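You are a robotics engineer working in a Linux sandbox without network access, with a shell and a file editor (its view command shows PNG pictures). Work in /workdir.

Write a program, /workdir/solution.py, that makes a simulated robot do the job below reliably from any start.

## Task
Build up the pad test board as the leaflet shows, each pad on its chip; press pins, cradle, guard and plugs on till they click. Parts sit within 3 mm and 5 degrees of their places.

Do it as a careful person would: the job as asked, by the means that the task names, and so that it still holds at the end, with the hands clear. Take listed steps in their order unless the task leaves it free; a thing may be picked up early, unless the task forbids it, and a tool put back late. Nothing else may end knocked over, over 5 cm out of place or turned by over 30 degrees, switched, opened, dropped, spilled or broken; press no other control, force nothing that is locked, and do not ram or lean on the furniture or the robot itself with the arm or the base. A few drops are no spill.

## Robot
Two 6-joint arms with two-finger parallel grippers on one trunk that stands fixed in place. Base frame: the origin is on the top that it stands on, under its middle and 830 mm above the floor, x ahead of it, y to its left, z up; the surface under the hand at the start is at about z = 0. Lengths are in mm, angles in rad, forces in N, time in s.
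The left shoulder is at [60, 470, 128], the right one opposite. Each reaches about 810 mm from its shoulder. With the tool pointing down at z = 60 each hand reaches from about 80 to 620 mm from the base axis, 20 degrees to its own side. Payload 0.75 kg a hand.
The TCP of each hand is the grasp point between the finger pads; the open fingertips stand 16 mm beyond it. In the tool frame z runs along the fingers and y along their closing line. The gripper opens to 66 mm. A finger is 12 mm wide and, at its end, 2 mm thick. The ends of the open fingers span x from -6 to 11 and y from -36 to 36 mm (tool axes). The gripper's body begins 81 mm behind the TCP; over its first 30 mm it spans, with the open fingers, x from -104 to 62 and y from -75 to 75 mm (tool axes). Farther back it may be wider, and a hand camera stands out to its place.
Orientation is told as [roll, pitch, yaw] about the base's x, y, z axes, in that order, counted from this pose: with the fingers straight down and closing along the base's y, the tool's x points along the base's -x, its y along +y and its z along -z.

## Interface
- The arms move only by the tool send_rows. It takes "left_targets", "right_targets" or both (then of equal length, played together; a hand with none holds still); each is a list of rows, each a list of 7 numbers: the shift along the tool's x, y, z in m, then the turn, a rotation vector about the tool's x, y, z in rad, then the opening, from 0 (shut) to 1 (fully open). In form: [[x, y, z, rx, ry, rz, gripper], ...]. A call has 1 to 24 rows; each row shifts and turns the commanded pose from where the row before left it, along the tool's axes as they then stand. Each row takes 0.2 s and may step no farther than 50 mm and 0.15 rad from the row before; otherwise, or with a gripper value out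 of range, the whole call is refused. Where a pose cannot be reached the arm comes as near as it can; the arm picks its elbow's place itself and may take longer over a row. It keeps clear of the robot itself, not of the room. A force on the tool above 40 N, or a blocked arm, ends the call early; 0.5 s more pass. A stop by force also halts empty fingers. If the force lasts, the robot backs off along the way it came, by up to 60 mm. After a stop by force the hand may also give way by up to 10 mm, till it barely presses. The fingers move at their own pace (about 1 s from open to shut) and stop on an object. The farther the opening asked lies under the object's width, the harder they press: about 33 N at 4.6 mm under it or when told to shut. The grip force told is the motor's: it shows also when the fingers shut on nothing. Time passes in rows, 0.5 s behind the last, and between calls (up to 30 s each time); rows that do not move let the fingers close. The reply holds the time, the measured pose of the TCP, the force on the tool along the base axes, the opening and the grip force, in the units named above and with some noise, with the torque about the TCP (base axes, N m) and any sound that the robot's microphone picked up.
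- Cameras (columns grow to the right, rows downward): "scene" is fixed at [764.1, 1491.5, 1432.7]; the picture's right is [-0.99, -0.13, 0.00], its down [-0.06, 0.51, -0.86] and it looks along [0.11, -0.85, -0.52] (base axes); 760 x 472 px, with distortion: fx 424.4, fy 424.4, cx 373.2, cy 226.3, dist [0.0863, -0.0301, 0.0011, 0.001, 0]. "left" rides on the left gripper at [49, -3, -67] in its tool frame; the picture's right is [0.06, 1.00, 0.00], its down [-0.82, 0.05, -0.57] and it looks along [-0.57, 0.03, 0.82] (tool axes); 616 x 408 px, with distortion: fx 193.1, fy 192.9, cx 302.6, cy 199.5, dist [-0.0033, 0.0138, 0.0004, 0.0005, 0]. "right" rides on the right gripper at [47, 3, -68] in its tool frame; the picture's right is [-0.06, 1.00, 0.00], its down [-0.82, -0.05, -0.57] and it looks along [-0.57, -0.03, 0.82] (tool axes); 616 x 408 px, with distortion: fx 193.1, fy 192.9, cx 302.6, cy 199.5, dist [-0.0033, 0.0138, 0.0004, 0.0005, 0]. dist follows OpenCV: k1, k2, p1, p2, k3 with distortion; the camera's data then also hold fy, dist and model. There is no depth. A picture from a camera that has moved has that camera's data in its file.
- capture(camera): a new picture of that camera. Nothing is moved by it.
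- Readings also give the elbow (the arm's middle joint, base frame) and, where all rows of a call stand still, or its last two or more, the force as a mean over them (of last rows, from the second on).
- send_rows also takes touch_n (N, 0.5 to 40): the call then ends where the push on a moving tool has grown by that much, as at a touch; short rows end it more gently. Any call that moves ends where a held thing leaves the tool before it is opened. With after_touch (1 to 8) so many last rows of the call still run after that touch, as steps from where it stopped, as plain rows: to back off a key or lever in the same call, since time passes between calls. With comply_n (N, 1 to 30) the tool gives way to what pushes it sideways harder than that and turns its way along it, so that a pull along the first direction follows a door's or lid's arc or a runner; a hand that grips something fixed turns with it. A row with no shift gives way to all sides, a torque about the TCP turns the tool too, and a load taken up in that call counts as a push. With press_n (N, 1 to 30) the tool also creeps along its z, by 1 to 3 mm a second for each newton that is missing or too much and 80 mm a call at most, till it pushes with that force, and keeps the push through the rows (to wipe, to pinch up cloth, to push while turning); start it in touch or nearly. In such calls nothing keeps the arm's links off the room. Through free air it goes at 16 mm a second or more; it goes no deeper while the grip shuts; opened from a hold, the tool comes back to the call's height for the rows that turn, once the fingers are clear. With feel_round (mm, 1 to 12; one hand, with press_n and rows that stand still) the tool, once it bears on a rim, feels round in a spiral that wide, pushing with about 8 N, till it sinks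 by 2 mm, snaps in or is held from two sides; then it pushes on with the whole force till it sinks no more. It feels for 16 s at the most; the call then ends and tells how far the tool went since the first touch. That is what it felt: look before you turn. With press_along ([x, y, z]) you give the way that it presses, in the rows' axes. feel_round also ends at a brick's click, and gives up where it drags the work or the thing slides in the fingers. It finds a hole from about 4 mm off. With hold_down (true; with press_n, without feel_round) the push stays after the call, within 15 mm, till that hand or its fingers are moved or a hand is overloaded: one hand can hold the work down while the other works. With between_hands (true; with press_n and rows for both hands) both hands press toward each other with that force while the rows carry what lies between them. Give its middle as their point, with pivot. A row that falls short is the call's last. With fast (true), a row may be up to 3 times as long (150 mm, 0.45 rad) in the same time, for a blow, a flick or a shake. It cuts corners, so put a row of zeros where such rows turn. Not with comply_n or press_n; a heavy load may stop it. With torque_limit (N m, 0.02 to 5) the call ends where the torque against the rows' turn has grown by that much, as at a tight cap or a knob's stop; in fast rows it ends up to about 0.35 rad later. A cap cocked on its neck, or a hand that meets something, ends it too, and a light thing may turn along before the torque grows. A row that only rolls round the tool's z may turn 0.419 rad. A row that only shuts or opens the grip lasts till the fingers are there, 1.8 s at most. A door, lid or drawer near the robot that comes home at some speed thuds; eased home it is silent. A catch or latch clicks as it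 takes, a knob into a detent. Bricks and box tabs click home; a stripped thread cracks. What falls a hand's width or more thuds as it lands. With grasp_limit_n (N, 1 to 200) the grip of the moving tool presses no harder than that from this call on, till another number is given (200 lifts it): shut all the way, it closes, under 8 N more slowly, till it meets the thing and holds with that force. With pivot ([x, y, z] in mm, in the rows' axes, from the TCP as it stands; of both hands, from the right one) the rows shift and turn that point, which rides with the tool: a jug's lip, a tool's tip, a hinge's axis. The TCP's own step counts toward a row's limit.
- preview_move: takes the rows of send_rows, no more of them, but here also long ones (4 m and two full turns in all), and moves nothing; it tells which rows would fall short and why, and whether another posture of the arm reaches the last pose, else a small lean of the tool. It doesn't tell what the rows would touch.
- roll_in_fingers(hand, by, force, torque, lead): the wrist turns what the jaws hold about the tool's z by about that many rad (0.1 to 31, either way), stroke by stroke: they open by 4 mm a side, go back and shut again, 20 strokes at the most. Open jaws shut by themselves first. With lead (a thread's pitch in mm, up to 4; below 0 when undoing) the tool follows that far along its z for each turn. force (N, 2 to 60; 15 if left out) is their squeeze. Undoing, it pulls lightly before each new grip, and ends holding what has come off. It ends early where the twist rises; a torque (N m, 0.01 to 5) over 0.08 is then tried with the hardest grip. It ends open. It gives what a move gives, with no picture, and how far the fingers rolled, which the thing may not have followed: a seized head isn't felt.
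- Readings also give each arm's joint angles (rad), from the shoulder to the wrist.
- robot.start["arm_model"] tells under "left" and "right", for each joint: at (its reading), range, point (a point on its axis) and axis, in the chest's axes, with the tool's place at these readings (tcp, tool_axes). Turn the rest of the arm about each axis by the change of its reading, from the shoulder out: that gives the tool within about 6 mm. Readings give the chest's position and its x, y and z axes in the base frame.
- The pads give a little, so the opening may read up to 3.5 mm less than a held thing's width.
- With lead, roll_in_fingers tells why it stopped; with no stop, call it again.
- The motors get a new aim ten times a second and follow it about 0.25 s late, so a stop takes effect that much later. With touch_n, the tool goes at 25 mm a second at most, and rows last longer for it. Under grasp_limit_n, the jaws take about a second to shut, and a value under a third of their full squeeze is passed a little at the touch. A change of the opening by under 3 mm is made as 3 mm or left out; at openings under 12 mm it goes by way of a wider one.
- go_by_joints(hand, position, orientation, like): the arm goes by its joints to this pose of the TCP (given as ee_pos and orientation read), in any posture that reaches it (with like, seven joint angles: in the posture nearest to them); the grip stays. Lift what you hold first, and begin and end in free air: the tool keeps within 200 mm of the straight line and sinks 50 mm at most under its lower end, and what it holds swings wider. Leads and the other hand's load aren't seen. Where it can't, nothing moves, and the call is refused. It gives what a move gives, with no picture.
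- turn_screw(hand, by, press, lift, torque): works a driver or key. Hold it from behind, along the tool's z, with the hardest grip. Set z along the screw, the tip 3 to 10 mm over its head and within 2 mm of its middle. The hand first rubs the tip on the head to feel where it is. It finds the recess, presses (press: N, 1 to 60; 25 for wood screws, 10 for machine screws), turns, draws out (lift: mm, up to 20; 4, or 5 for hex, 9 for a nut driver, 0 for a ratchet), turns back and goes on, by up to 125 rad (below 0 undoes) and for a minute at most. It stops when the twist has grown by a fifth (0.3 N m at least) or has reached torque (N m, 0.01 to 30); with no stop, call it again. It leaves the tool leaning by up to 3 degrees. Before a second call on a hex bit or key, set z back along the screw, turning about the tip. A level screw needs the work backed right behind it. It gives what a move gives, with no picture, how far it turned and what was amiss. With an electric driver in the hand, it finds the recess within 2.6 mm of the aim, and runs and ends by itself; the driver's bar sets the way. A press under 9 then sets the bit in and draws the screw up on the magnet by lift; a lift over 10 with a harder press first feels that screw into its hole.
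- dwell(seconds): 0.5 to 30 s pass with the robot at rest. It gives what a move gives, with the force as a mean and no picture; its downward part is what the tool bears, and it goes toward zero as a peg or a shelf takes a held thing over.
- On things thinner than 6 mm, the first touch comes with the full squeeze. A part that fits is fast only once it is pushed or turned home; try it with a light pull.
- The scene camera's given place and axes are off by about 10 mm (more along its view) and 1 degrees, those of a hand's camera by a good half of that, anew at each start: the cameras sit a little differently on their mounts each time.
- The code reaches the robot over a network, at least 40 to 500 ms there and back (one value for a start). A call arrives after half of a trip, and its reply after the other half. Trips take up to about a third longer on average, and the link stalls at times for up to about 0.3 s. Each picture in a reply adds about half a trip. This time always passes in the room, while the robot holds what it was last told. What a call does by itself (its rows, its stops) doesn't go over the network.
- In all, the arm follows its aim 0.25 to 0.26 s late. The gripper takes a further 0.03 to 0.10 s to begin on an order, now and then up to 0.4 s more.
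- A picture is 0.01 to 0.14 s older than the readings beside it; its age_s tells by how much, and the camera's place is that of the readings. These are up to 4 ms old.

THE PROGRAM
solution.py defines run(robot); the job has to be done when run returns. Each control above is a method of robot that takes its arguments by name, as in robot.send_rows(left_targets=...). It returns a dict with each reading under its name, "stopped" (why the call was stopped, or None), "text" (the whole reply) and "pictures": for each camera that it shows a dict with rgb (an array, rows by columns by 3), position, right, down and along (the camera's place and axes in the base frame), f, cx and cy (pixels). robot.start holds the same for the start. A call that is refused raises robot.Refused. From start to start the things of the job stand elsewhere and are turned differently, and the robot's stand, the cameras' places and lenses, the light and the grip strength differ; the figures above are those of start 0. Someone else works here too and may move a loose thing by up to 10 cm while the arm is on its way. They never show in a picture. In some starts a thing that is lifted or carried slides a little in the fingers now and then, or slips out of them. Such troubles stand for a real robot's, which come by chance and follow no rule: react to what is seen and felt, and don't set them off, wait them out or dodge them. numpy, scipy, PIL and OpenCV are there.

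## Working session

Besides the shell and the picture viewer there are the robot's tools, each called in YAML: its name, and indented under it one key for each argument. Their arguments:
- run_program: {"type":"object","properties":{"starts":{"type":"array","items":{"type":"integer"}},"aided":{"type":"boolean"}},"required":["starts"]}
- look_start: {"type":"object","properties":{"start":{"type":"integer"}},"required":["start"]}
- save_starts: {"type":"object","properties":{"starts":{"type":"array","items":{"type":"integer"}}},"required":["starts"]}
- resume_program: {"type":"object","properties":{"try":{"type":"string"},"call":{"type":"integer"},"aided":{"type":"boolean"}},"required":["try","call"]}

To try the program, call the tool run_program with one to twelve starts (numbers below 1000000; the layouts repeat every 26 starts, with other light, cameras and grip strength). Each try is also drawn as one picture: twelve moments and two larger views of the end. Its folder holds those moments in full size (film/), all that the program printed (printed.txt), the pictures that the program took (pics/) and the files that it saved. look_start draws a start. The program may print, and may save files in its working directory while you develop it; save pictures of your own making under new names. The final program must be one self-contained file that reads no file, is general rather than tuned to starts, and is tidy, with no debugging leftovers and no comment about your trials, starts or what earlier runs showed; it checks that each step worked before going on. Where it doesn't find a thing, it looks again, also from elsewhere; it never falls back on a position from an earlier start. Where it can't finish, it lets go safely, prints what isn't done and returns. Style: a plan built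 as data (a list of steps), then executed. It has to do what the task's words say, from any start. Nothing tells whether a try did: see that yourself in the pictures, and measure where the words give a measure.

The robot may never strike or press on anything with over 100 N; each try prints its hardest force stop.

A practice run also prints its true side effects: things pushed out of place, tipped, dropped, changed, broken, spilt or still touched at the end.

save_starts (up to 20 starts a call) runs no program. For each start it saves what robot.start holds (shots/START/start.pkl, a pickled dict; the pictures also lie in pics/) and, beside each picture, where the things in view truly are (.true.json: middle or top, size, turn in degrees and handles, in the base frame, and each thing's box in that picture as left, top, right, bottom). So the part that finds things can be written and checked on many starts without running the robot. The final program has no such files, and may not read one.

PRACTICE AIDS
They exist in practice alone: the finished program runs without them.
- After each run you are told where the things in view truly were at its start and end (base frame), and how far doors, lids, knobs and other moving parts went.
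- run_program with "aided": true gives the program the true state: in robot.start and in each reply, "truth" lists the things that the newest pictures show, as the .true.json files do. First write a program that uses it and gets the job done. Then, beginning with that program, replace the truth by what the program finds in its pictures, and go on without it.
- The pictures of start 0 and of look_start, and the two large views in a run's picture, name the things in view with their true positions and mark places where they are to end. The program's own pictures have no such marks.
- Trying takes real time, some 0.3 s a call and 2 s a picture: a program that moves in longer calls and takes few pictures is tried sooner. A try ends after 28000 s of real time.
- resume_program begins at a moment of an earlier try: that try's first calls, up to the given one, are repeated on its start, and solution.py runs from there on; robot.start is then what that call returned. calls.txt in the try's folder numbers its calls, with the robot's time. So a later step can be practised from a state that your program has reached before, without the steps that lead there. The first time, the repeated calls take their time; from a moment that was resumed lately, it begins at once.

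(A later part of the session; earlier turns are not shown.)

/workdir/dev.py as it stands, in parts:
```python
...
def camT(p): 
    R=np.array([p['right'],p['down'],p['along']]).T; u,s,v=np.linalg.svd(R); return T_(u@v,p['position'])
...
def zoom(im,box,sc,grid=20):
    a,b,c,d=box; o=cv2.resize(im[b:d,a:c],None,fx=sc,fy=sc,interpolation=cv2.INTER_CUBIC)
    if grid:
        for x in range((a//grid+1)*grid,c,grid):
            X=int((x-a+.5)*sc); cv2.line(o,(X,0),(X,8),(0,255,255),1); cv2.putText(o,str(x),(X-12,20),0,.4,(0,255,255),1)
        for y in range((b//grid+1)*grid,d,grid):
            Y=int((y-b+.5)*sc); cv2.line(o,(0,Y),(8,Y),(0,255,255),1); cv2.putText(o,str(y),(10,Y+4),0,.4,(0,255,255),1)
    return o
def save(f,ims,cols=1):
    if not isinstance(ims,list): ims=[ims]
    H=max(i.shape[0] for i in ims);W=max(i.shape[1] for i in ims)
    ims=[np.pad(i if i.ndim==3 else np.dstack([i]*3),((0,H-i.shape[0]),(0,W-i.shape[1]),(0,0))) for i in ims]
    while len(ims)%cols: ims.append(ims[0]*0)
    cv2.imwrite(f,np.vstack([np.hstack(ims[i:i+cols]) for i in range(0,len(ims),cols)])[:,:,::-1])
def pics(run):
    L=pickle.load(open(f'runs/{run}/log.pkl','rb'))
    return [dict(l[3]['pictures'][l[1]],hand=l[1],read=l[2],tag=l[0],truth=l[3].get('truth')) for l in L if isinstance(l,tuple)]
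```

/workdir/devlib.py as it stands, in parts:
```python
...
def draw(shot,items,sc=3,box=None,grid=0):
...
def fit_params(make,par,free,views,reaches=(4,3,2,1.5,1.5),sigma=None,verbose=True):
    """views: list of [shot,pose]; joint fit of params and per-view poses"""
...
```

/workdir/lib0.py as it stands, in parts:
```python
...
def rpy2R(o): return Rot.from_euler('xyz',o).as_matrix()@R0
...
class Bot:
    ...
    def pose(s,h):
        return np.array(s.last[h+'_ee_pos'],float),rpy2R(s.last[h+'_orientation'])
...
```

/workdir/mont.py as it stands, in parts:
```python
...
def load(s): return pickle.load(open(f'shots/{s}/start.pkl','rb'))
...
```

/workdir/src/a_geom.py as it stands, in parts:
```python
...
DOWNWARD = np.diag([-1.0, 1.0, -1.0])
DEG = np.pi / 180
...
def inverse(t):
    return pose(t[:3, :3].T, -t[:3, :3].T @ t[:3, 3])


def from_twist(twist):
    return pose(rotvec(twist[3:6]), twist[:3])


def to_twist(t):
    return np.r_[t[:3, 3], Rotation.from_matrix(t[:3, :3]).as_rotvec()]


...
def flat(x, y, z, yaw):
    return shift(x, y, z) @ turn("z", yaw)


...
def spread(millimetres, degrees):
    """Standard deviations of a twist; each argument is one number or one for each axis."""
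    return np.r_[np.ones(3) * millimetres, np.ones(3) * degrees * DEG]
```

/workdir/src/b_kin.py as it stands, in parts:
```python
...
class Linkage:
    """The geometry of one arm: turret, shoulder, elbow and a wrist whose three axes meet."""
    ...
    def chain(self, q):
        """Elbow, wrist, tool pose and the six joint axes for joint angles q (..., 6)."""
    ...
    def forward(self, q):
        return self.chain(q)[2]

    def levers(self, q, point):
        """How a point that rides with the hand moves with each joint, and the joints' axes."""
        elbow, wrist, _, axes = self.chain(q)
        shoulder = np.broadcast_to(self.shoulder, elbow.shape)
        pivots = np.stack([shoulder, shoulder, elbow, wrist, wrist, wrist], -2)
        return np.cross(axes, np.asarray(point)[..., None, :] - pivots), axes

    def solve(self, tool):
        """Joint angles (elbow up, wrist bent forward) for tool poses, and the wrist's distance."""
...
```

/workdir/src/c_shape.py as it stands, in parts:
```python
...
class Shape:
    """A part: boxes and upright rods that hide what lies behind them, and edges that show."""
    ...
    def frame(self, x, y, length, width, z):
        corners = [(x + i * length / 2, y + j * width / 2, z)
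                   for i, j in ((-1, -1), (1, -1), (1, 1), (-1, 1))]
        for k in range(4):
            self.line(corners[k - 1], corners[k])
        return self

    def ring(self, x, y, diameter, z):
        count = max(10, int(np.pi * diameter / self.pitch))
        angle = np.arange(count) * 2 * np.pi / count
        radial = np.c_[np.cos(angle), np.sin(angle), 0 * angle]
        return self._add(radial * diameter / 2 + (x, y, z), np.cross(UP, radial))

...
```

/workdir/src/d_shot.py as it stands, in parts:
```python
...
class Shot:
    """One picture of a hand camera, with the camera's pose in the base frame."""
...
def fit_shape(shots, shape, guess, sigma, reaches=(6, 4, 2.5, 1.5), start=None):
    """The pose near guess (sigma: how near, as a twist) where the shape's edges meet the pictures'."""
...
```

```bash
cd /workdir; cat runs/008_start2/printed.txt | head; cat > t4.py <<'E'
from devlib import *
from lib0 import rpy2R
import sys
np.set_printoptions(linewidth=200,suppress=True,precision=1)
run=sys.argv[1]
st=pickle.load(open(f'runs/{run}/log.pkl','rb'))[0]; C=pickle.load(open(f'runs/{run}/calls.pkl','rb'))
h=sys.argv[2]
K=Linkage(st['arm_model'][h],st['chest position'])
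rd=lambda r:pose(rpy2R(r[h+'_orientation']),r[h+'_ee_pos'])
cmd=rd(st); cmd[:3,:3]=DOWNWARD; cmd[:3,3]+=np.array(eval(sys.argv[3]))
qp=K.solve(rd(st))[0]; qcp=K.solve(cmd)[0]; n=0
for k,r in C:
    if k and h+'_targets' not in k: act=False; continue
    if k: act=True
    if not act: continue
    for row in k.get(h+'_targets',[]): cmd=cmd@from_twist(np.r_[np.array(row[:3])*1000,row[3:6]])
    q=K.solve(rd(r))[0]; qc=K.solve(cmd)[0]
    lv,ax=K.levers(q,rd(r)[:3,3]); tau=lv@np.array(r[h+'_ft_force'])/1000+ax@np.array(r[h+'_wrist_torque'])
    print('M' if k else 'D','dqc',(np.clip((qc-qcp)*1000,-999,999)).astype(int),'dq',np.clip((q-qp)*1000,-999,999).astype(int),'e',(qc-q)*1000,'tau*10',tau*10)
    qp,qcp=q,qc; n+=1
    if n>44: break
E
python3 t4.py 008_start2 left "(0,0,0)"
```

```text
M dqc [ 306  291 -448 -155  -77 -999] dq [ 304  286 -454 -157  -67 -999] e [  1.7  -5.1  21.8   3.3 -27.9   1.3] tau*10 [-10.   26.   51.7  -0.8  46.1   0.1]
D dqc [0 0 0 0 0 0] dq [ 0  1 -2  0  0 -2] e [  1.2  -6.8  24.3   3.5 -27.6   3.7] tau*10 [-13.   23.9  45.4  -1.8  39.8   0.3]
M dqc [   7 -203  361  228  148 -392] dq [   7 -174  373  228  128 -380] e [  1.7 -36.5  13.1   3.4  -7.7  -8.3] tau*10 [ -5.9  -9.3 -51.4  -1.7 -42.7   0.4]
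D dqc [0 0 0 0 0 0] dq [ 1 -4  7  1  0 -5] e [  0.4 -31.6   5.6   1.4  -6.8  -2.4] tau*10 [ -1.7  -5.  -49.4   0.2 -42.4   0.7]
M dqc [-103 -109  335  400 -362  813] dq [-100 -108  325  393 -344  809] e [ -2.8 -32.6  16.    8.5 -24.7   1.9] tau*10 [-13.4   0.9 -44.5   3.5 -33.7  -0.4]
D dqc [0 0 0 0 0 0] dq [ 0 -1  2  1 -3  2] e [ -2.9 -31.1  13.3   7.2 -21.4  -0.6] tau*10 [-16.   -1.3 -44.5   2.9 -32.4  -0.4]
M dqc [-408 -394  520  132  -24 -999] dq [-401 -407  524  129  -43 -999] e [ -9.8 -18.2   9.2  10.5  -2.  -16.2] tau*10 [-13.    1.5 -38.2   5.6 -28.4  -0. ]
D dqc [0 0 0 0 0 0] dq [-3 -1  1  1  1 -2] e [ -6.6 -16.8   7.5   8.7  -3.5 -13.9] tau*10 [-12.8   4.9 -34.9   4.4 -28.9  -0.1]
M dqc [-21   7   2   8  11 -51] dq [-24  -2   2   9  16 -55] e [ -4.3  -7.1   7.4   7.6  -8.5 -10.5] tau*10 [ -4.3   3.2 -12.2   1.1 -12.6   0.4]
M dqc [  5  11 -17 -16  -1   5] dq [-1  0 -1 -9  1 -1] e [  3.    4.7  -9.1   0.8 -11.   -3.5] tau*10 [ 4.9 14.7 27.6 -6.7 10.5 -0.2]
M dqc [  7  -4  24   3 -28  -8] dq [  1   0   8   0 -23 -11] e [  9.4   0.5   6.9   4.2 -16.4  -0.8] tau*10 [ -9.   -5.2 -23.2   2.8  -9.7   0.2]
M dqc [  1  -7   8  -5  -6 -13] dq [ 0  0  4  0 -4 -9] e [  9.5  -7.1  10.2  -2.1 -18.   -4.3] tau*10 [-11.7  -1.8 -26.3   4.6 -13.6   0.6]
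M dqc [ 14 -19  62   5 -29 -13] dq [ 17  -5  57  -1 -28 -16] e [  6.5 -21.8  15.2   5.  -19.6  -1.6] tau*10 [-17.5   2.5 -40.5   4.5 -25.6   0.1]
M dqc [ 17 -54  62  34  -7 -16] dq [ 18 -59  63  27 -10  -7] e [  5.1 -17.2  13.8  12.8 -17.3  -9.8] tau*10 [-15.4   2.3 -37.    4.6 -22.3   0.2]
M dqc [  41 -288  240 -479 -569  999] dq [  31 -298  248 -447 -562  999] e [ 15.   -7.5   5.3 -19.7 -24.2  27.3] tau*10 [-3.2 11.3 -6.7 -0.4 -6.5  0.2]
D dqc [0 0 0 0 0 0] dq [ 1 -1  0 -5 -1  4] e [ 13.9  -6.4   4.6 -14.2 -22.5  22.7] tau*10 [-5.3 13.1 -0.9 -1.6 -4.6  0.4]
M dqc [ 281  712 -760  157  301  478] dq [ 299  692 -749  128  283  509] e [-4.9 13.  -7.  14.8 -4.9 -8.2] tau*10 [ 4.7 13.6 49.  -5.2 27.5 -0.4]
D dqc [0 0 0 0 0 0] dq [ 1  5 -8  0  4  2] e [ -6.    7.6   1.4  14.   -9.8 -10.8] tau*10 [ 3.   7.4 42.5 -5.6 25.2 -0.9]
M dqc [ 129 -148   81 -271  190  999] dq [ 118 -109   71 -255  194  999] e [  4.2 -31.5  11.5  -2.2 -13.5  11.7] tau*10 [ -6.5  12.3 -19.2  -2.  -21.4  -0.3]
D dqc [0 0 0 0 0 0] dq [0 0 0 0 2 1] e [  4.4 -31.   11.6  -2.7 -15.9  10.1] tau*10 [ -3.6  14.4 -16.1  -0.8 -20.1   0.1]
M dqc [ 145  107   10 -507 -188  -50] dq [ 148   64    7 -498 -181  -47] e [  0.9  11.2  14.4 -11.8 -23.1   7.4] tau*10 [ -1.3 -21.  -18.6  -3.3  -1.8   0.5]
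D dqc [0 0 0 0 0 0] dq [ 0  0  0 -3 -1  0] e [  0.1  10.3  13.5  -7.8 -21.9   8.1] tau*10 [ -2.9 -21.8 -16.8  -3.2  -0.    0.9]
M dqc [ 14  -4 -22  13   6  27] dq [11  2 -3  4  1 24] e [  2.4   3.9  -5.4   0.7 -16.8  11. ] tau*10 [-10.6  13.1  40.    2.6  24.7  -0.8]
M dqc [ 1 -7  2  9 -9  7] dq [ 0 -1 -2 15 -6  0] e [  2.8  -2.   -1.   -5.2 -19.6  17.2] tau*10 [-9.2 13.8 27.5  0.5 16.  -1. ]
M dqc [ 25  55 -76  -1  54  21] dq [ 23  40 -71  -1  41  23] e [ 4.  12.8 -6.3 -4.6 -6.4 14.7] tau*10 [-9.5  8.1 41.   5.2 24.5  0.2]
M dqc [-18   6   5  43  -5 -37] dq [ -9   8  -5  31   3 -19] e [ -4.9  11.    4.2   7.9 -15.3  -3.3] tau*10 [ -2.3 -15.5   3.6  -1.5  10.6  -0.4]
M dqc [ 13  10  -5 -17  13  45] dq [ 5 11  0 -5  9 30] e [  3.1  10.1  -1.   -3.8 -10.8  12. ] tau*10 [-13.    2.6  34.    2.4  21.6   0.1]
M dqc [-14  -8   0  40  -4 -39] dq [ -7   0   0  32  -2 -33] e [ -3.1   2.1  -2.1   4.6 -12.7   5.4] tau*10 [-0.   3.9 12.6  0.8  9.2 -0.5]
M dqc [-509 -380  135  329   92 -999] dq [-511 -354  135  333   89 -999] e [ -1.4 -23.6  -2.4   0.6  -9.8  -2.4] tau*10 [ 3.9 28.7 20.5  2.1 -0.6  0.1]
D dqc [0 0 0 0 0 0] dq [-4 -1  0  5  0 -8] e [  2.7 -22.3  -1.5  -4.7  -9.9   6.1] tau*10 [ 4.2 29.2 17.6  1.9 -3.1  0.1]
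M dqc [ 142   98  101  -48 -178  137] dq [ 135   59   89  -49 -167  131] e [  9.5  16.6   9.8  -4.3 -20.1  11.9] tau*10 [ -2.5 -18.9 -19.3  -1.2  -3.6   0.1]
D dqc [0 0 0 0 0 0] dq [ 0  4  0  1  0 -5] e [  9.8  12.4  10.4  -6.  -20.1  17. ] tau*10 [ -1.8 -20.4 -16.8  -0.7  -0.9   0.2]
M dqc [-120  408 -610  442  570 -541] dq [-108  410 -599  425  559 -516] e [-2.3 10.5 -1.3 10.9 -8.7 -8.1] tau*10 [10.8 12.  42.1 -3.3 29.   0.2]
D dqc [0 0 0 0 0 0] dq [ 0  5 -7  2  5 -3] e [ -1.7   5.4   6.2   8.3 -14.   -4.5] tau*10 [11.7 11.3 45.2 -3.9 31.1  0.2]
M dqc [-253 -550  814  248 -745 -506] dq [-258 -526  801  245 -726 -505] e [  2.8 -19.5  19.2  11.6 -33.1  -6.1] tau*10 [ -5.    5.9 -32.8   4.3 -20.1  -0.2]
D dqc [0 0 0 0 0 0] dq [-2 -3  7  7 -6 -6] e [  5.5 -16.2  11.7   3.8 -27.    0.5] tau*10 [ -5.5   5.4 -36.6   4.7 -20.8  -0.3]
M dqc [ 26   3  -5 -48   8  66] dq [ 17   0   1 -38   1  53] e [ 14.2 -12.1   4.6  -5.8 -20.6  12.7] tau*10 [-12.4  12.7  -7.1  -2.2 -12.6   0.3]
M dqc [ 16  -2 -47 -71  70  78] dq [ 22   0 -44 -77  69  89] e [  8.5 -13.7   1.6   0.4 -20.4   1.4] tau*10 [-2.  26.8 25.8 -5.1  3.  -0.2]
M dqc [ -7  18 -19  13  33   6] dq [ -1   0 -13  10  26   3] e [  2.7   5.5  -4.2   3.2 -13.1   4.2] tau*10 [ 9.3 17.  37.7 -4.4 15.2 -0.1]
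M dqc [-28  15 -31 -19  55  -8] dq [-28   7 -35 -14  61   0] e [  3.2  13.4  -0.2  -1.7 -18.3  -5.1] tau*10 [13.7  5.4 37.3 -0.7 20.6  0.9]
M dqc [-10  16 -12  12  16 -28] dq [ -9  17 -13   4  15 -27] e [  2.2  13.1   1.2   6.  -16.7  -6.5] tau*10 [17.1  5.9 38.9 -2.  21.6 -0.1]
M dqc [ 42  30 -47 -35   3  67] dq [ 37  31 -48 -32   6  57] e [  7.2  11.7   1.4   3.  -20.1   3.5] tau*10 [ 2.9  8.4 40.1 -5.9 20.2 -0.1]
M dqc [ 355 -126  469  458 -426 -341] dq [ 348 -104  449  419 -411 -304] e [ 13.9 -11.2  21.3  41.8 -34.6 -34.2] tau*10 [-11.3   7.8 -28.    2.9 -16.   -0.4]
D dqc [0 0 0 0 0 0] dq [ 5 -1  5  8 -6 -1] e [  8.1 -10.1  15.5  33.6 -27.9 -32.3] tau*10 [-13.2   4.7 -35.3   3.6 -18.1  -0.6]
M dqc [  62  246 -780 -942  765  999] dq [  77  228 -763 -910  745  999] e [-6.5  8.  -0.7  1.  -7.6  3.2] tau*10 [ 0.4 14.5 45.9  1.6 25.7 -0.1]
```

```bash
cd /workdir; cat > t5.py <<'E'
from devlib import *
from lib0 import rpy2R
import sys
np.set_printoptions(linewidth=200,suppress=True,precision=1)
def grav(K,q):
    el,wr,tool,ax=K.chain(q); out=np.zeros((4,6))
    for m,(pt,nj) in enumerate(((el,2),(wr,3),(wr+100*tool[:3,2],6),(wr+100*tool[:3,2]-50*tool[:3,0],6))):
        out[m,:nj]=K.levers(q,pt)[0][:nj,2]/1000
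    out[3]-=out[2]
    return out
for run in('008_start2','008_start19','008_start7'):
  st=pickle.load(open(f'runs/{run}/log.pkl','rb'))[0]; C=pickle.load(open(f'runs/{run}/calls.pkl','rb'))
  for h in('left','right'):
    K=Linkage(st['arm_model'][h],st['chest position'])
    rd=lambda r:pose(rpy2R(r[h+'_orientation']),r[h+'_ee_pos'])
    rel=np.eye(4); D=[]; act=False; qp=K.solve(rd(st))[0]
    for k,r in C:
        if k: act=h+'_targets' in k
        if not act: continue
        for row in k.get(h+'_targets',[]): prev=rel; rel=rel@from_twist(np.r_[np.array(row[:3])*1000,row[3:6]])
        q=K.solve(rd(r))[0]
        if not k and np.abs(q-qp).max()>.1:
            dq=K.solve(rd(st)@rel)[0]-K.solve(rd(st)@prev)[0]
            lv,ax=K.levers(q,rd(r)[:3,3]); tau=lv@np.array(r[h+'_ft_force'])/1000+ax@np.array(r[h+'_wrist_torque'])
            D.append((rel,q,dq,grav(K,q),tau))
        if not k: qp=q
    REL,Q,DQ,G,TAU=[np.array(x) for x in zip(*D)]
    def err(x): return (K.solve(rd(st)@from_twist(x[:6])@REL)[0]-Q)*1000
    def f(x):
        return (err(x)-np.tanh(DQ/.005)*x[6:12]-np.einsum('nmj,m->nj',G,x[12:16])*np.r_[0,1,x[16],x[17],x[18],0]).ravel()
    r=least_squares(f,np.r_[np.zeros(16),1,1,1],loss='soft_l1',f_scale=2)
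    print(run,h,len(D),'init',r.x[:3],r.x[3:6]*1000,'db',r.x[6:12],'g',r.x[12:],'res',r.fun.reshape(-1,6).std(0))
    print('   init cmd rot',Rotation.from_matrix((rd(st)@from_twist(r.x[:6]))[:3,:3]@DOWNWARD).as_rotvec()*1000)
    if run=='008_start2' and h=='left':
        E=err(r.x)
        for i in range(22): print((DQ[i]*1000).astype(int),E[i],TAU[i]*10)
E
python3 t5.py; python3 - <<'E'
import pickle
C=pickle.load(open('/workdir/runs/008_start2/calls.pkl','rb'))
print(C[2][1]['text'])
E
```

```text
008_start2 left 36 init [ 2.4  1.5 -9. ] [ 24.3 -13.6   1.2] db [ 3.5 17.7 19.7  2.5  3.8  3.5] g [  -2.7   59.4    0.1    0.     0.8 3241.6 2462.8] res [ 5.  13.4 28.   5.6 13.9  8.6]
   init cmd rot [-13.3  -6.6  -3.2]
[  10   27  -45    6   -1 -127] [  5.6 -24.9  22.    1.5 -21.8   3.6] [-13.   23.9  45.4  -1.8  39.8   0.3]
[  5 -29  58  35  38 -74] [  5.  -50.2   3.7  -0.3  -1.1  -0.7] [ -1.7  -5.  -49.4   0.2 -42.4   0.7]
[ -7 -23  60  43 -68  92] [  0.5 -51.1  12.8   6.3 -16.5   2.3] [-16.   -1.3 -44.5   2.9 -32.4  -0.4]
[ -77  -36   44   21   29 -209] [ -8.7 -36.    5.2  13.    6.8 -14.9] [-12.8   4.9 -34.9   4.4 -28.9  -0.1]
[  26    1   -7 -111   -6  226] [ 10.6 -27.2   1.   -4.6 -11.1  13.7] [-5.3 13.1 -0.9 -1.6 -4.6  0.4]
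[  28  145 -185   54   82   68] [ -3.2 -12.9   1.4  13.8  -4.2  -9.3] [ 3.   7.4 42.5 -5.6 25.2 -0.9]
[  9  -8  -2 -11  38 147] [  8.7 -50.9  10.2  -4.4  -9.3  11.7] [ -3.6  14.4 -16.1  -0.8 -20.1   0.1]
[  23   20   13 -107  -44    0] [  5.6 -10.   13.4 -10.5 -15.1   8.2] [ -2.9 -21.8 -16.8  -3.2  -0.    0.9]
[ -56  -11  -20   34   34 -199] [  1.5 -40.3  -5.6   1.2  -2.4   0.9] [ 4.2 29.2 17.6  1.9 -3.1  0.1]
[ 68  54  43 -22 -87  66] [ 11.5  -7.6   8.4  -2.9 -13.   13.9] [ -1.8 -20.4 -16.8  -0.7  -0.9   0.2]
[ -12  102 -153   62  137  -61] [ -1.  -13.5   5.1  11.8  -7.9  -4.9] [11.7 11.3 45.2 -3.9 31.1  0.2]
[ -65  -87  130  106 -121 -148] [  1.6 -34.6   9.   11.2 -15.4  -3.1] [ -5.5   5.4 -36.6   4.7 -20.8  -0.3]
[ 106   -5   95  154 -111 -119] [ 10.  -33.2  14.5  24.4 -20.7 -20.7] [-13.2   4.7 -35.3   3.6 -18.1  -0.6]
[  -5   65 -130  -30  137  110] [ -3.2 -13.    0.6   2.8  -5.6   0.7] [ 0.9 11.9 41.6  1.9 23.6  0.1]
[  3 -38  49   8 -25 135] [  4.1 -36.6  11.1   5.9 -13.8   0.8] [ -6.7  -1.4 -39.7  -1.7 -23.1  -0.2]
[ -11    4    6   26  -37 -163] [  2.9  -4.8  11.3   0.  -16.9   3.2] [  4.9 -22.2 -21.5   0.6  -3.6  -0.6]
[-59  14 -83  90 152  31] [-3.5 -8.4  1.6  9.5 -5.  -0.2] [ 7.9 11.9 39.5 -4.  19.3 -0.6]
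[  10   53   -2   48  -20 -165] [ 3.7 -1.4  2.8 14.8 -9.8 -8.8] [ -0.6 -19.3  -9.4   1.5   4.7  -0.5]
[  68  -28   29 -245  -26  240] [ 11.8 -36.9   6.9  -5.7 -11.   17.8] [ -2.6   7.4 -27.2  -1.6 -19.3   0.1]
[ -13   63 -126   26   68  126] [  1.  -21.3  17.   -0.6 -18.6   9. ] [ 5.2 28.3 56.3 -2.1 46.7  0.2]
[  31 -172  184  -46  -76  100] [ -3.2 -18.9 -25.   -5.4   1.2   2.8] [ -6.2  -3.4 -40.8  -1.9 -24.6  -0.1]
[  -7   82  -51  -13   51 -109] [ -1.6  10.7 -50.6   0.4  20.5   5.3] [ 7.7  7.  41.5 -2.9 23.8  0.4]
008_start2 right 36 init [ 0.8 -1.2 -5.8] [-11.2 -12.    1.5] db [ 2.4 15.8  6.9  0.6  3.6  2.6] g [ -6.9 -53.4  95.6  -0.    0.    0.4   0.1] res [1.5 4.5 5.8 2.8 3.9 4. ]
   init cmd rot [ 2.1 -3.   0.6]
008_start19 left 36 init [ 2.4  2.9 -7.6] [ 18.6 -14.5   1. ] db [ 3.6 17.2 15.1  1.9  1.   3.6] g [-5.4 24.5 21.9  2.5  0.6  5.   5.8] res [ 3.8  9.  17.4  4.7  8.3  6.7]
   init cmd rot [-8.6 -5.5 -3. ]
008_start19 right 36 init [-0.1 -0.9 -5. ] [ -7.5 -14.5  -0.7] db [ 3.  16.8  4.2  1.8  2.7  3.7] g [-0.1 25.2 15.1  7.1  0.3  4.3  0.4] res [2.1 5.8 7.5 2.6 5.1 4.3]
   init cmd rot [ 0.5 -7.5  0.8]
008_start7 left 36 init [  1.5   2.1 -10.2] [ 18.1 -14.7  -1.2] db [ 3.3 12.6  5.5  1.9  4.1  4.1] g [-53.   59.4   7.5   1.    0.2  13.9  21.7] res [2.9 7.  7.3 2.7 4.6 4.8]
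   init cmd rot [-7.1 -7.7 -0.9]
008_start7 right 36 init [-0.5  0.8 -4.8] [-9.2 -9.6 -1.3] db [ 2.3 16.5  7.6  3.6  5.   3.5] g [22.1 11.7 10.4 11.7  1.5  4.4 -0.9] res [2.3 6.5 6.9 2.9 4.8 4.8]
   init cmd rot [ 2.2 -2.6  1.3]
time: 7.0
left_ee_pos: [281.8, -43.3, 219.7]
left_orientation: [0.272, -0.033, -2.049]
left_ft_force: [-4.9, 16.9, -6.7]
left_mean force: [-5.93, 17.49, -5.67]
left_wrist_torque: [0.24, 0.1, 0.07]
left_opening: 66.0
left_gripper_force: 0.0
left_joint angles: [1.22, 0.627, 0.0, 0.688, -0.159, 1.602, -0.848]
left_elbow: [137.1, 259.1, 336.0]
right_ee_pos: [250.6, -380.7, 298.3]
right_orientation: [0.004, 0.005, 0.0]
right_ft_force: [6.7, 4.4, 4.5]
right_mean force: [6.87, 4.21, 4.31]
right_wrist_torque: [0.08, -0.26, -0.03]
right_opening: 66.0
right_gripper_force: 0.1
right_joint angles: [0.433, -0.459, 0.0, 1.778, 0.005, 1.826, 0.433]
right_elbow: [-12.1, -503.1, 422.9]
chest position: [-0.2, 0.0, 128.1]
chest axes: [[1.0, 0.0, 0.0], [0.0, 1.0, 0.0], [0.0, 0.0, 1.0]]
```

```bash
cd /workdir; cat > t2b.py <<'E'
from devlib import *
from lib0 import rpy2R
import sys
np.set_printoptions(linewidth=200,suppress=True,precision=1)
def make(p,pitch=3):
    s=Shape(pitch)
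    s.box(0,0,p['bl'],p['bw'],0,p['h'],'top')
    s.frame(0,0,p['pl'],p['pw'],p['pz'])
    for x,k in zip((-1,0,1),('c1','c2','c3')): s.box(x*36,p['cy'],p['cs'],p['cs'],p['pz'],p[k],'top')
    for i in(-1,1):
        for j in(-1,1):
            s.rod(i*66,p['cy']+j*p['sy'],p['sd'],p['pz'],p['sz'],'top sides'); s.ring(i*66,p['cy']+j*p['sy'],p['sh'],p['sz'])
        s.rod(i*p['gx'],p['cy'],p['gd'],p['pz'],38,'sides')
    for x in(-1,0,1): s.rod(x*40,p['ty'],p['td'],p['pz'],p['tz']); s.ring(x*40,p['ty'],p['th'],p['tz'])
    return s
par=dict(bl=198,bw=114.5,h=16,pl=180,pw=100,pz=17.6,cy=12,cs=26,c1=23.1,c2=25.1,c3=21.1,sy=18,sd=10.5,sh=4,sz=28.8,gx=74,gd=5.8,ty=-39,td=16,th=4.2,tz=29.6)
if __name__=='__main__':
  B=make(par); B6=make(par,7)
  out={}
  for run in('008_start2','008_start19','008_start7'):
    st=pickle.load(open(f'runs/{run}/log.pkl','rb'))[0]; PP=pics(run)
    t=[t for t in st['truth'] if t['name']=='pad test board'][0]; TB=flat(*t['centre'][:2],0,t['yaw']*DEG)
    for h in('left','right'):
        K=Linkage(st['arm_model'][h],st['chest position'])
        P=[p for p in PP if p['hand']==h and p['tag']=='cal']
        rd=lambda r:pose(rpy2R(r[h+'_orientation']),r[h+'_ee_pos'])
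        mount=inverse(rd(st))@camT(st['pictures'][h])
        mx=np.max([cv2.GaussianBlur(p['rgb'],(0,0),1).max(2) for p in P],0); sd=np.std([cv2.GaussianBlur(p['rgb'],(0,0),1).mean(2) for p in P],0)
        free=ndimage.binary_erosion(sd>.45*np.median(sd[:100]),iterations=3)
        Q=[K.solve(camT(p)@inverse(mount))[0] for p in P]
        def cam(x,q): return K.forward(q+x[:6])@mount@from_twist(x[6:12])
        x=np.zeros(12); obs=[]; rng=np.random.default_rng(0); res=[]
        for i,p in enumerate(P):
            s=Shot(p,cam(x,Q[i])); s.free=free
            best=fit_shape([s],B6,TB,spread(20,5),(10,8,6,4,3,2,1.5))
            for k in range(150):
                if best.score>.6: break
                c=s.camera@from_twist(rng.normal(size=6)*spread(5,2.5 if len(obs)<4 else 1)); g=s.camera@inverse(c)@TB
                f=fit_shape([s],B6,g,spread(20,5),(10,8,6,4,3,2,1.5))
                if f.score>best.score and f.count>150: best=f
            f=fit_shape([s],B,best.pose,spread(20,5),(3,2,1.5,1.5))
            if f.score>.55 and f.count>300:
                obs.append((Q[i],inverse(s.camera)@f.pose,f.information,i,p['read']))
                def fun(x): return np.concatenate([to_twist(inverse(cam(x,q)@rel)@TB)/spread(2,.5) for q,rel,*_ in obs]+[x/np.r_[[.06]*6,spread(6,.6)]])
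                x=least_squares(fun,x,loss='soft_l1').x
            res.append(round(f.score,2))
        print(run,h,len(obs),res); print(x[:6]/DEG,x[6:9],x[9:]/DEG,(fun(x)[:-12].reshape(-1,6)*spread(2,.5)).std(0)/spread(1,1))
        out[run,h]=dict(obs=obs,mount=mount,TB=TB,x=x,free=free)
  pickle.dump(out,open('v/cal.pkl','wb'))
E
time python3 t2b.py
```

```text
008_start2 left 35 [0.46, 0.86, 0.86, 0.85, 0.87, 0.87, 0.89, 0.86, 0.89, 0.86, 0.9, 0.9, 0.88, 0.89, 0.87, 0.93, 0.85, 0.89, 0.9, 0.91, 0.86, 0.78, 0.9, 0.82, 0.9, 0.86, 0.88, 0.88, 0.86, 0.85, 0.86, 0.9, 0.89, 0.88, 0.85, 0.89]
[ 0.8 -0.5  0.3 -0.2 -2.4  6.7] [-3.5 -6.8 17.4] [-0.1 -0.2 -0.2] [1.3 0.6 0.7 0.3 0.3 0.1]
008_start2 right 36 [0.82, 0.9, 0.88, 0.82, 0.91, 0.83, 0.89, 0.91, 0.86, 0.89, 0.85, 0.77, 0.9, 0.83, 0.89, 0.92, 0.89, 0.89, 0.86, 0.87, 0.85, 0.8, 0.9, 0.87, 0.89, 0.89, 0.91, 0.9, 0.86, 0.92, 0.9, 0.89, 0.88, 0.91, 0.87, 0.86]
[ 2.7  1.3 -1.  -6.9 -0.2 -2.4] [-0.9  2.3 -7.7] [ 0.1 -0.1 -0.2] [1.2 0.9 1.5 0.2 0.3 0.1]
008_start19 left 36 [0.88, 0.84, 0.84, 0.84, 0.85, 0.86, 0.89, 0.89, 0.85, 0.86, 0.88, 0.83, 0.83, 0.89, 0.82, 0.91, 0.84, 0.89, 0.83, 0.9, 0.86, 0.82, 0.92, 0.83, 0.85, 0.81, 0.85, 0.86, 0.86, 0.82, 0.86, 0.88, 0.84, 0.85, 0.8, 0.85]
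[-0.2  0.4 -0.1  0.5  0.5 -0.1] [ 4.4 -4.2  1.1] [0.  0.5 0.3] [0.5 0.5 0.6 0.3 0.2 0.1]
008_start19 right 33 [0.49, 0.78, 0.7, 0.5, 0.76, 0.65, 0.74, 0.68, 0.73, 0.59, 0.57, 0.56, 0.73, 0.54, 0.8, 0.69, 0.7, 0.7, 0.66, 0.67, 0.6, 0.57, 0.74, 0.72, 0.69, 0.71, 0.78, 0.65, 0.75, 0.74, 0.72, 0.76, 0.72, 0.68, 0.63, 0.6]
[-0.7  0.1 -0.1  2.3  0.1  2.9] [  2.4   1.1 -11.7] [-0.2  0.4  0.4] [0.8 0.4 1.1 0.2 0.4 0.1]
008_start7 left 36 [0.87, 0.88, 0.9, 0.87, 0.87, 0.86, 0.83, 0.87, 0.87, 0.86, 0.83, 0.85, 0.85, 0.88, 0.91, 0.86, 0.83, 0.85, 0.83, 0.87, 0.83, 0.88, 0.94, 0.83, 0.89, 0.94, 0.83, 0.89, 0.89, 0.88, 0.88, 0.94, 0.87, 0.9, 0.88, 0.85]
[-1.  -0.9  0.8  2.3 -0.4 -0.5] [-3.7  1.3  0.8] [-0.4 -0.2 -0.1] [0.4 0.6 0.6 0.3 0.2 0.2]
008_start7 right 36 [0.85, 0.86, 0.93, 0.95, 0.9, 0.85, 0.91, 0.88, 0.85, 0.86, 0.91, 0.92, 0.93, 0.93, 0.88, 0.9, 0.9, 0.9, 0.87, 0.88, 0.92, 0.93, 0.9, 0.91, 0.88, 0.86, 0.93, 0.89, 0.84, 0.86, 0.85, 0.91, 0.92, 0.95, 0.94, 0.89]
[ 1.   0.   0.3 -1.1 -1.7  4.6] [5.7 0.4 9.6] [-0.2 -0.6 -0.3] [0.4 0.3 0.4 0.3 0.1 0.1]
real	1m1.323s
user	1m0.629s
sys	0m0.793s
```

```bash
cd /workdir
cat > t6.py <<'E'
from devlib import *
np.set_printoptions(linewidth=200,suppress=True,precision=2)
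D=pickle.load(open('v/cal.pkl','rb'))
def grav(K,q):
    el,wr,tool,ax=K.chain(q); out=np.zeros(6)
    for (pt,nj,m) in((el,2,1.2),(wr,3,.8),(wr+90*tool[:3,2]-15*tool[:3,0],6,.9)):
        out[:nj]-=m*9.81*K.levers(q,pt)[0][:nj,2]/1000
    return out
for (run,h),d in D.items():
    st=pickle.load(open(f'runs/{run}/log.pkl','rb'))[0]; K=Linkage(st['arm_model'][h],st['chest position'])
    obs=d['obs']; G=np.array([grav(K,o[0]) for o in obs]); Q=np.array([o[0] for o in obs]); REL=np.array([o[1] for o in obs])
    DQ=np.sign(np.diff(np.vstack([Q[:1]*0,Q]),axis=0))
    L=[np.linalg.cholesky(np.linalg.inv(np.linalg.inv(o[2])*1+np.diag(spread(.2,.03)**2))).T for o in obs]
    for mode in('base','flex','flex+sign','flex+dir','flex+link'):
        def res(x):
            q=Q+x[:6]
            if 'flex' in mode: q=q+G*x[15:21]*1e-3
            if 'sign' in mode: q=q+np.tanh(G/.05)*x[21:27]*1e-3
            if 'dir' in mode: q=q+DQ*x[21:27]*1e-3
            u=K.upper,K.fore
            if 'link' in mode: K.upper+=x[21];K.fore+=x[22]
            C=K.forward(q)@d['mount']@from_twist(x[6:12]); K.upper,K.fore=u
            if 'link' in mode: C=from_twist(np.r_[0,0,x[23],x[24:26]*1e-3,0])@C
            TB=d['TB']@flat(x[12],x[13],0,x[14])
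            return np.array([to_twist(inverse(c@r)@TB) for c,r in zip(C,REL)])
        def fun(x): return np.concatenate([l@r for l,r in zip(L,res(x))]+[x/np.r_[[.06]*6,spread(8,.6),.3,.3,.005,[30]*12]])
        r=least_squares(fun,np.r_[d['x'],np.zeros(15)],loss='soft_l1'); x=r.x
        print(run[4:],h,mode,'%.0f'%r.cost,res(x).std(0)/spread(1,1),x[15:21] if mode!='base' else '',x[21:] if '+' in mode else '')
E
python3 t6.py
```

```text
start2 left base 145 [0.49 0.31 0.48 0.29 0.19 0.08]  
start2 left flex 128 [0.42 0.3  0.46 0.3  0.17 0.09] [ -0.    -0.09  -1.43   4.34   6.83 -20.13] 
start2 left flex+sign 126 [0.43 0.29 0.46 0.3  0.17 0.09] [ 0.   -0.1  -1.41  2.92  6.81 -1.84] [-0.   -0.26  0.83  0.47  0.13 -1.28]
start2 left flex+dir 124 [0.45 0.27 0.47 0.3  0.17 0.09] [ -0.    -0.13  -1.44   4.77   5.94 -19.25] [ 0.07  0.13 -0.19  0.19 -0.42 -0.24]
start2 left flex+link 103 [0.37 0.24 0.47 0.29 0.18 0.08] [-0.    0.2  -0.21  0.62  1.75 -5.7 ] [ 0.34  1.   -0.73 -3.02  3.55  0.  ]
start2 right base 177 [0.51 0.31 0.85 0.23 0.25 0.14]  
start2 right flex 159 [0.51 0.3  0.8  0.24 0.25 0.12] [ 0.   -0.47  0.95  2.34  1.67 23.1 ] 
start2 right flex+sign 157 [0.52 0.3  0.78 0.25 0.25 0.12] [ 0.   -0.44  1.35  3.97 -0.31 -2.22] [ 0.    3.56 -2.53 -0.47  0.42  1.59]
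start2 right flex+dir 155 [0.56 0.29 0.78 0.22 0.24 0.11] [-0.   -0.43  0.96  0.69  1.88 23.58] [-0.25 -0.34  0.06 -0.32  0.24 -0.02]
start2 right flex+link 118 [0.51 0.38 0.56 0.37 0.22 0.11] [-0.    0.21 -0.06  1.39  3.57  6.85] [  0.08   1.44  -8.78 -20.02   0.98   0.  ]
start19 left base 123 [0.34 0.18 0.44 0.3  0.15 0.08]  
start19 left flex 121 [0.33 0.19 0.45 0.31 0.14 0.08] [ 0.   -0.02 -1.04 -0.05  2.31 11.12] 
start19 left flex+sign 120 [0.33 0.18 0.45 0.31 0.14 0.08] [-0.   -0.03 -1.08 -0.86  2.9   0.49] [-0.    1.59  0.72  0.25 -0.22  0.74]
start19 left flex+dir 119 [0.32 0.18 0.45 0.31 0.14 0.08] [-0.   -0.02 -0.96 -0.77  2.45 15.44] [-0.13 -0.1  -0.   -0.28 -0.17 -0.13]
start19 left flex+link 77 [0.34 0.18 0.34 0.29 0.15 0.08] [-0.    0.   -0.07  2.74  1.89  8.28] [  0.53   1.     0.23  -2.92 -12.79   0.  ]
start19 right base 109 [0.83 0.35 1.13 0.27 0.43 0.1 ]  
start19 right flex 106 [0.84 0.34 1.07 0.26 0.43 0.09] [-0.   -0.14  2.5   0.95 -2.22 -1.2 ] 
start19 right flex+sign 106 [0.84 0.34 1.07 0.27 0.43 0.09] [ 0.   -0.13  2.46  1.27 -1.59 -5.02] [ 0.    0.71 -2.89 -0.11 -0.16  0.26]
start19 right flex+dir 105 [0.84 0.33 1.07 0.26 0.43 0.09] [-0.   -0.12  2.79  0.3  -2.56 -2.37] [-0.1  -0.21 -0.05 -0.23  0.01 -0.  ]
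start19 right flex+link 99 [0.77 0.32 0.87 0.3  0.43 0.09] [-0.   -0.11  1.89  0.37 -1.49 -8.04] [-0.79 -0.75 -3.33 -9.55  5.44  0.  ]
start7 left base 104 [0.22 0.31 0.44 0.37 0.16 0.12]  
start7 left flex 100 [0.24 0.32 0.44 0.36 0.16 0.12] [ 0.    0.17 -0.49  2.83  2.27  0.39] 
start7 left flex+sign 99 [0.24 0.33 0.43 0.36 0.16 0.12] [-0.    0.16 -0.58  1.5   1.81  3.82] [ 0.   -2.03  1.79  0.36  0.17 -0.08]
start7 left flex+dir 99 [0.23 0.32 0.44 0.36 0.16 0.11] [-0.    0.12 -0.65  3.11  2.53  0.76] [-0.09  0.1  -0.01  0.01 -0.04 -0.26]
start7 left flex+link 79 [0.21 0.31 0.39 0.37 0.15 0.12] [ 0.    0.39 -0.18  3.9   3.56  0.42] [-0.26  0.57  1.8  -5.6   4.32  0.  ]
start7 right base 94 [0.3  0.35 0.44 0.29 0.09 0.1 ]  
start7 right flex 85 [0.29 0.33 0.41 0.28 0.09 0.1 ] [-0.   -0.13  0.23  3.35  2.04  2.01] 
start7 right flex+sign 85 [0.29 0.33 0.41 0.28 0.09 0.1 ] [-0.   -0.13  0.26  3.51  1.8  -3.18] [ 0.    0.8  -0.05 -0.06  0.08  0.35]
start7 right flex+dir 85 [0.29 0.33 0.4  0.28 0.09 0.1 ] [ 0.   -0.16  0.18  3.14  1.99  2.98] [-0.07 -0.02 -0.09 -0.1  -0.03  0.04]
start7 right flex+link 76 [0.28 0.32 0.36 0.27 0.1  0.1 ] [-0.   -0.15  0.14  0.01  0.05  4.58] [-0.58 -0.69 -2.94 -6.09  3.39  0.  ]
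```

```bash
cd /workdir; cat > t7.py <<'E'
from devlib import *
D=pickle.load(open('v/cal.pkl','rb'))
ims=[]
for run,h in(('008_start19','right'),('008_start2','left'),('008_start7','left')):
    P=[p for p in pics(run) if p['hand']==h and p['tag']=='finger']
    M=D[run,h]['mount']@from_twist(D[run,h]['x'][6:]); print(M[:3,3].round(1),[p['read'][h+'_opening'] for p in P])
    for p in (P[0],P[4]):
        im=(255*(p['rgb']/255.)**.5).astype(np.uint8)
        ims.append(zoom(im,(180,130,430,270),3))
save('v/a.png',ims,2)
E
python3 t7.py
```

```text
[ 53.5   4.7 -79.1] [65.9, 52.9, 40.0, 29.9, 20.2, 10.1, 0.0]
[ 43.2  -5.3 -50. ] [66.0, 52.9, 40.0, 30.0, 19.9, 10.0, 0.0]
[ 46.5  -6.1 -68.4] [66.1, 52.9, 40.0, 30.1, 20.0, 10.1, 0.0]
```

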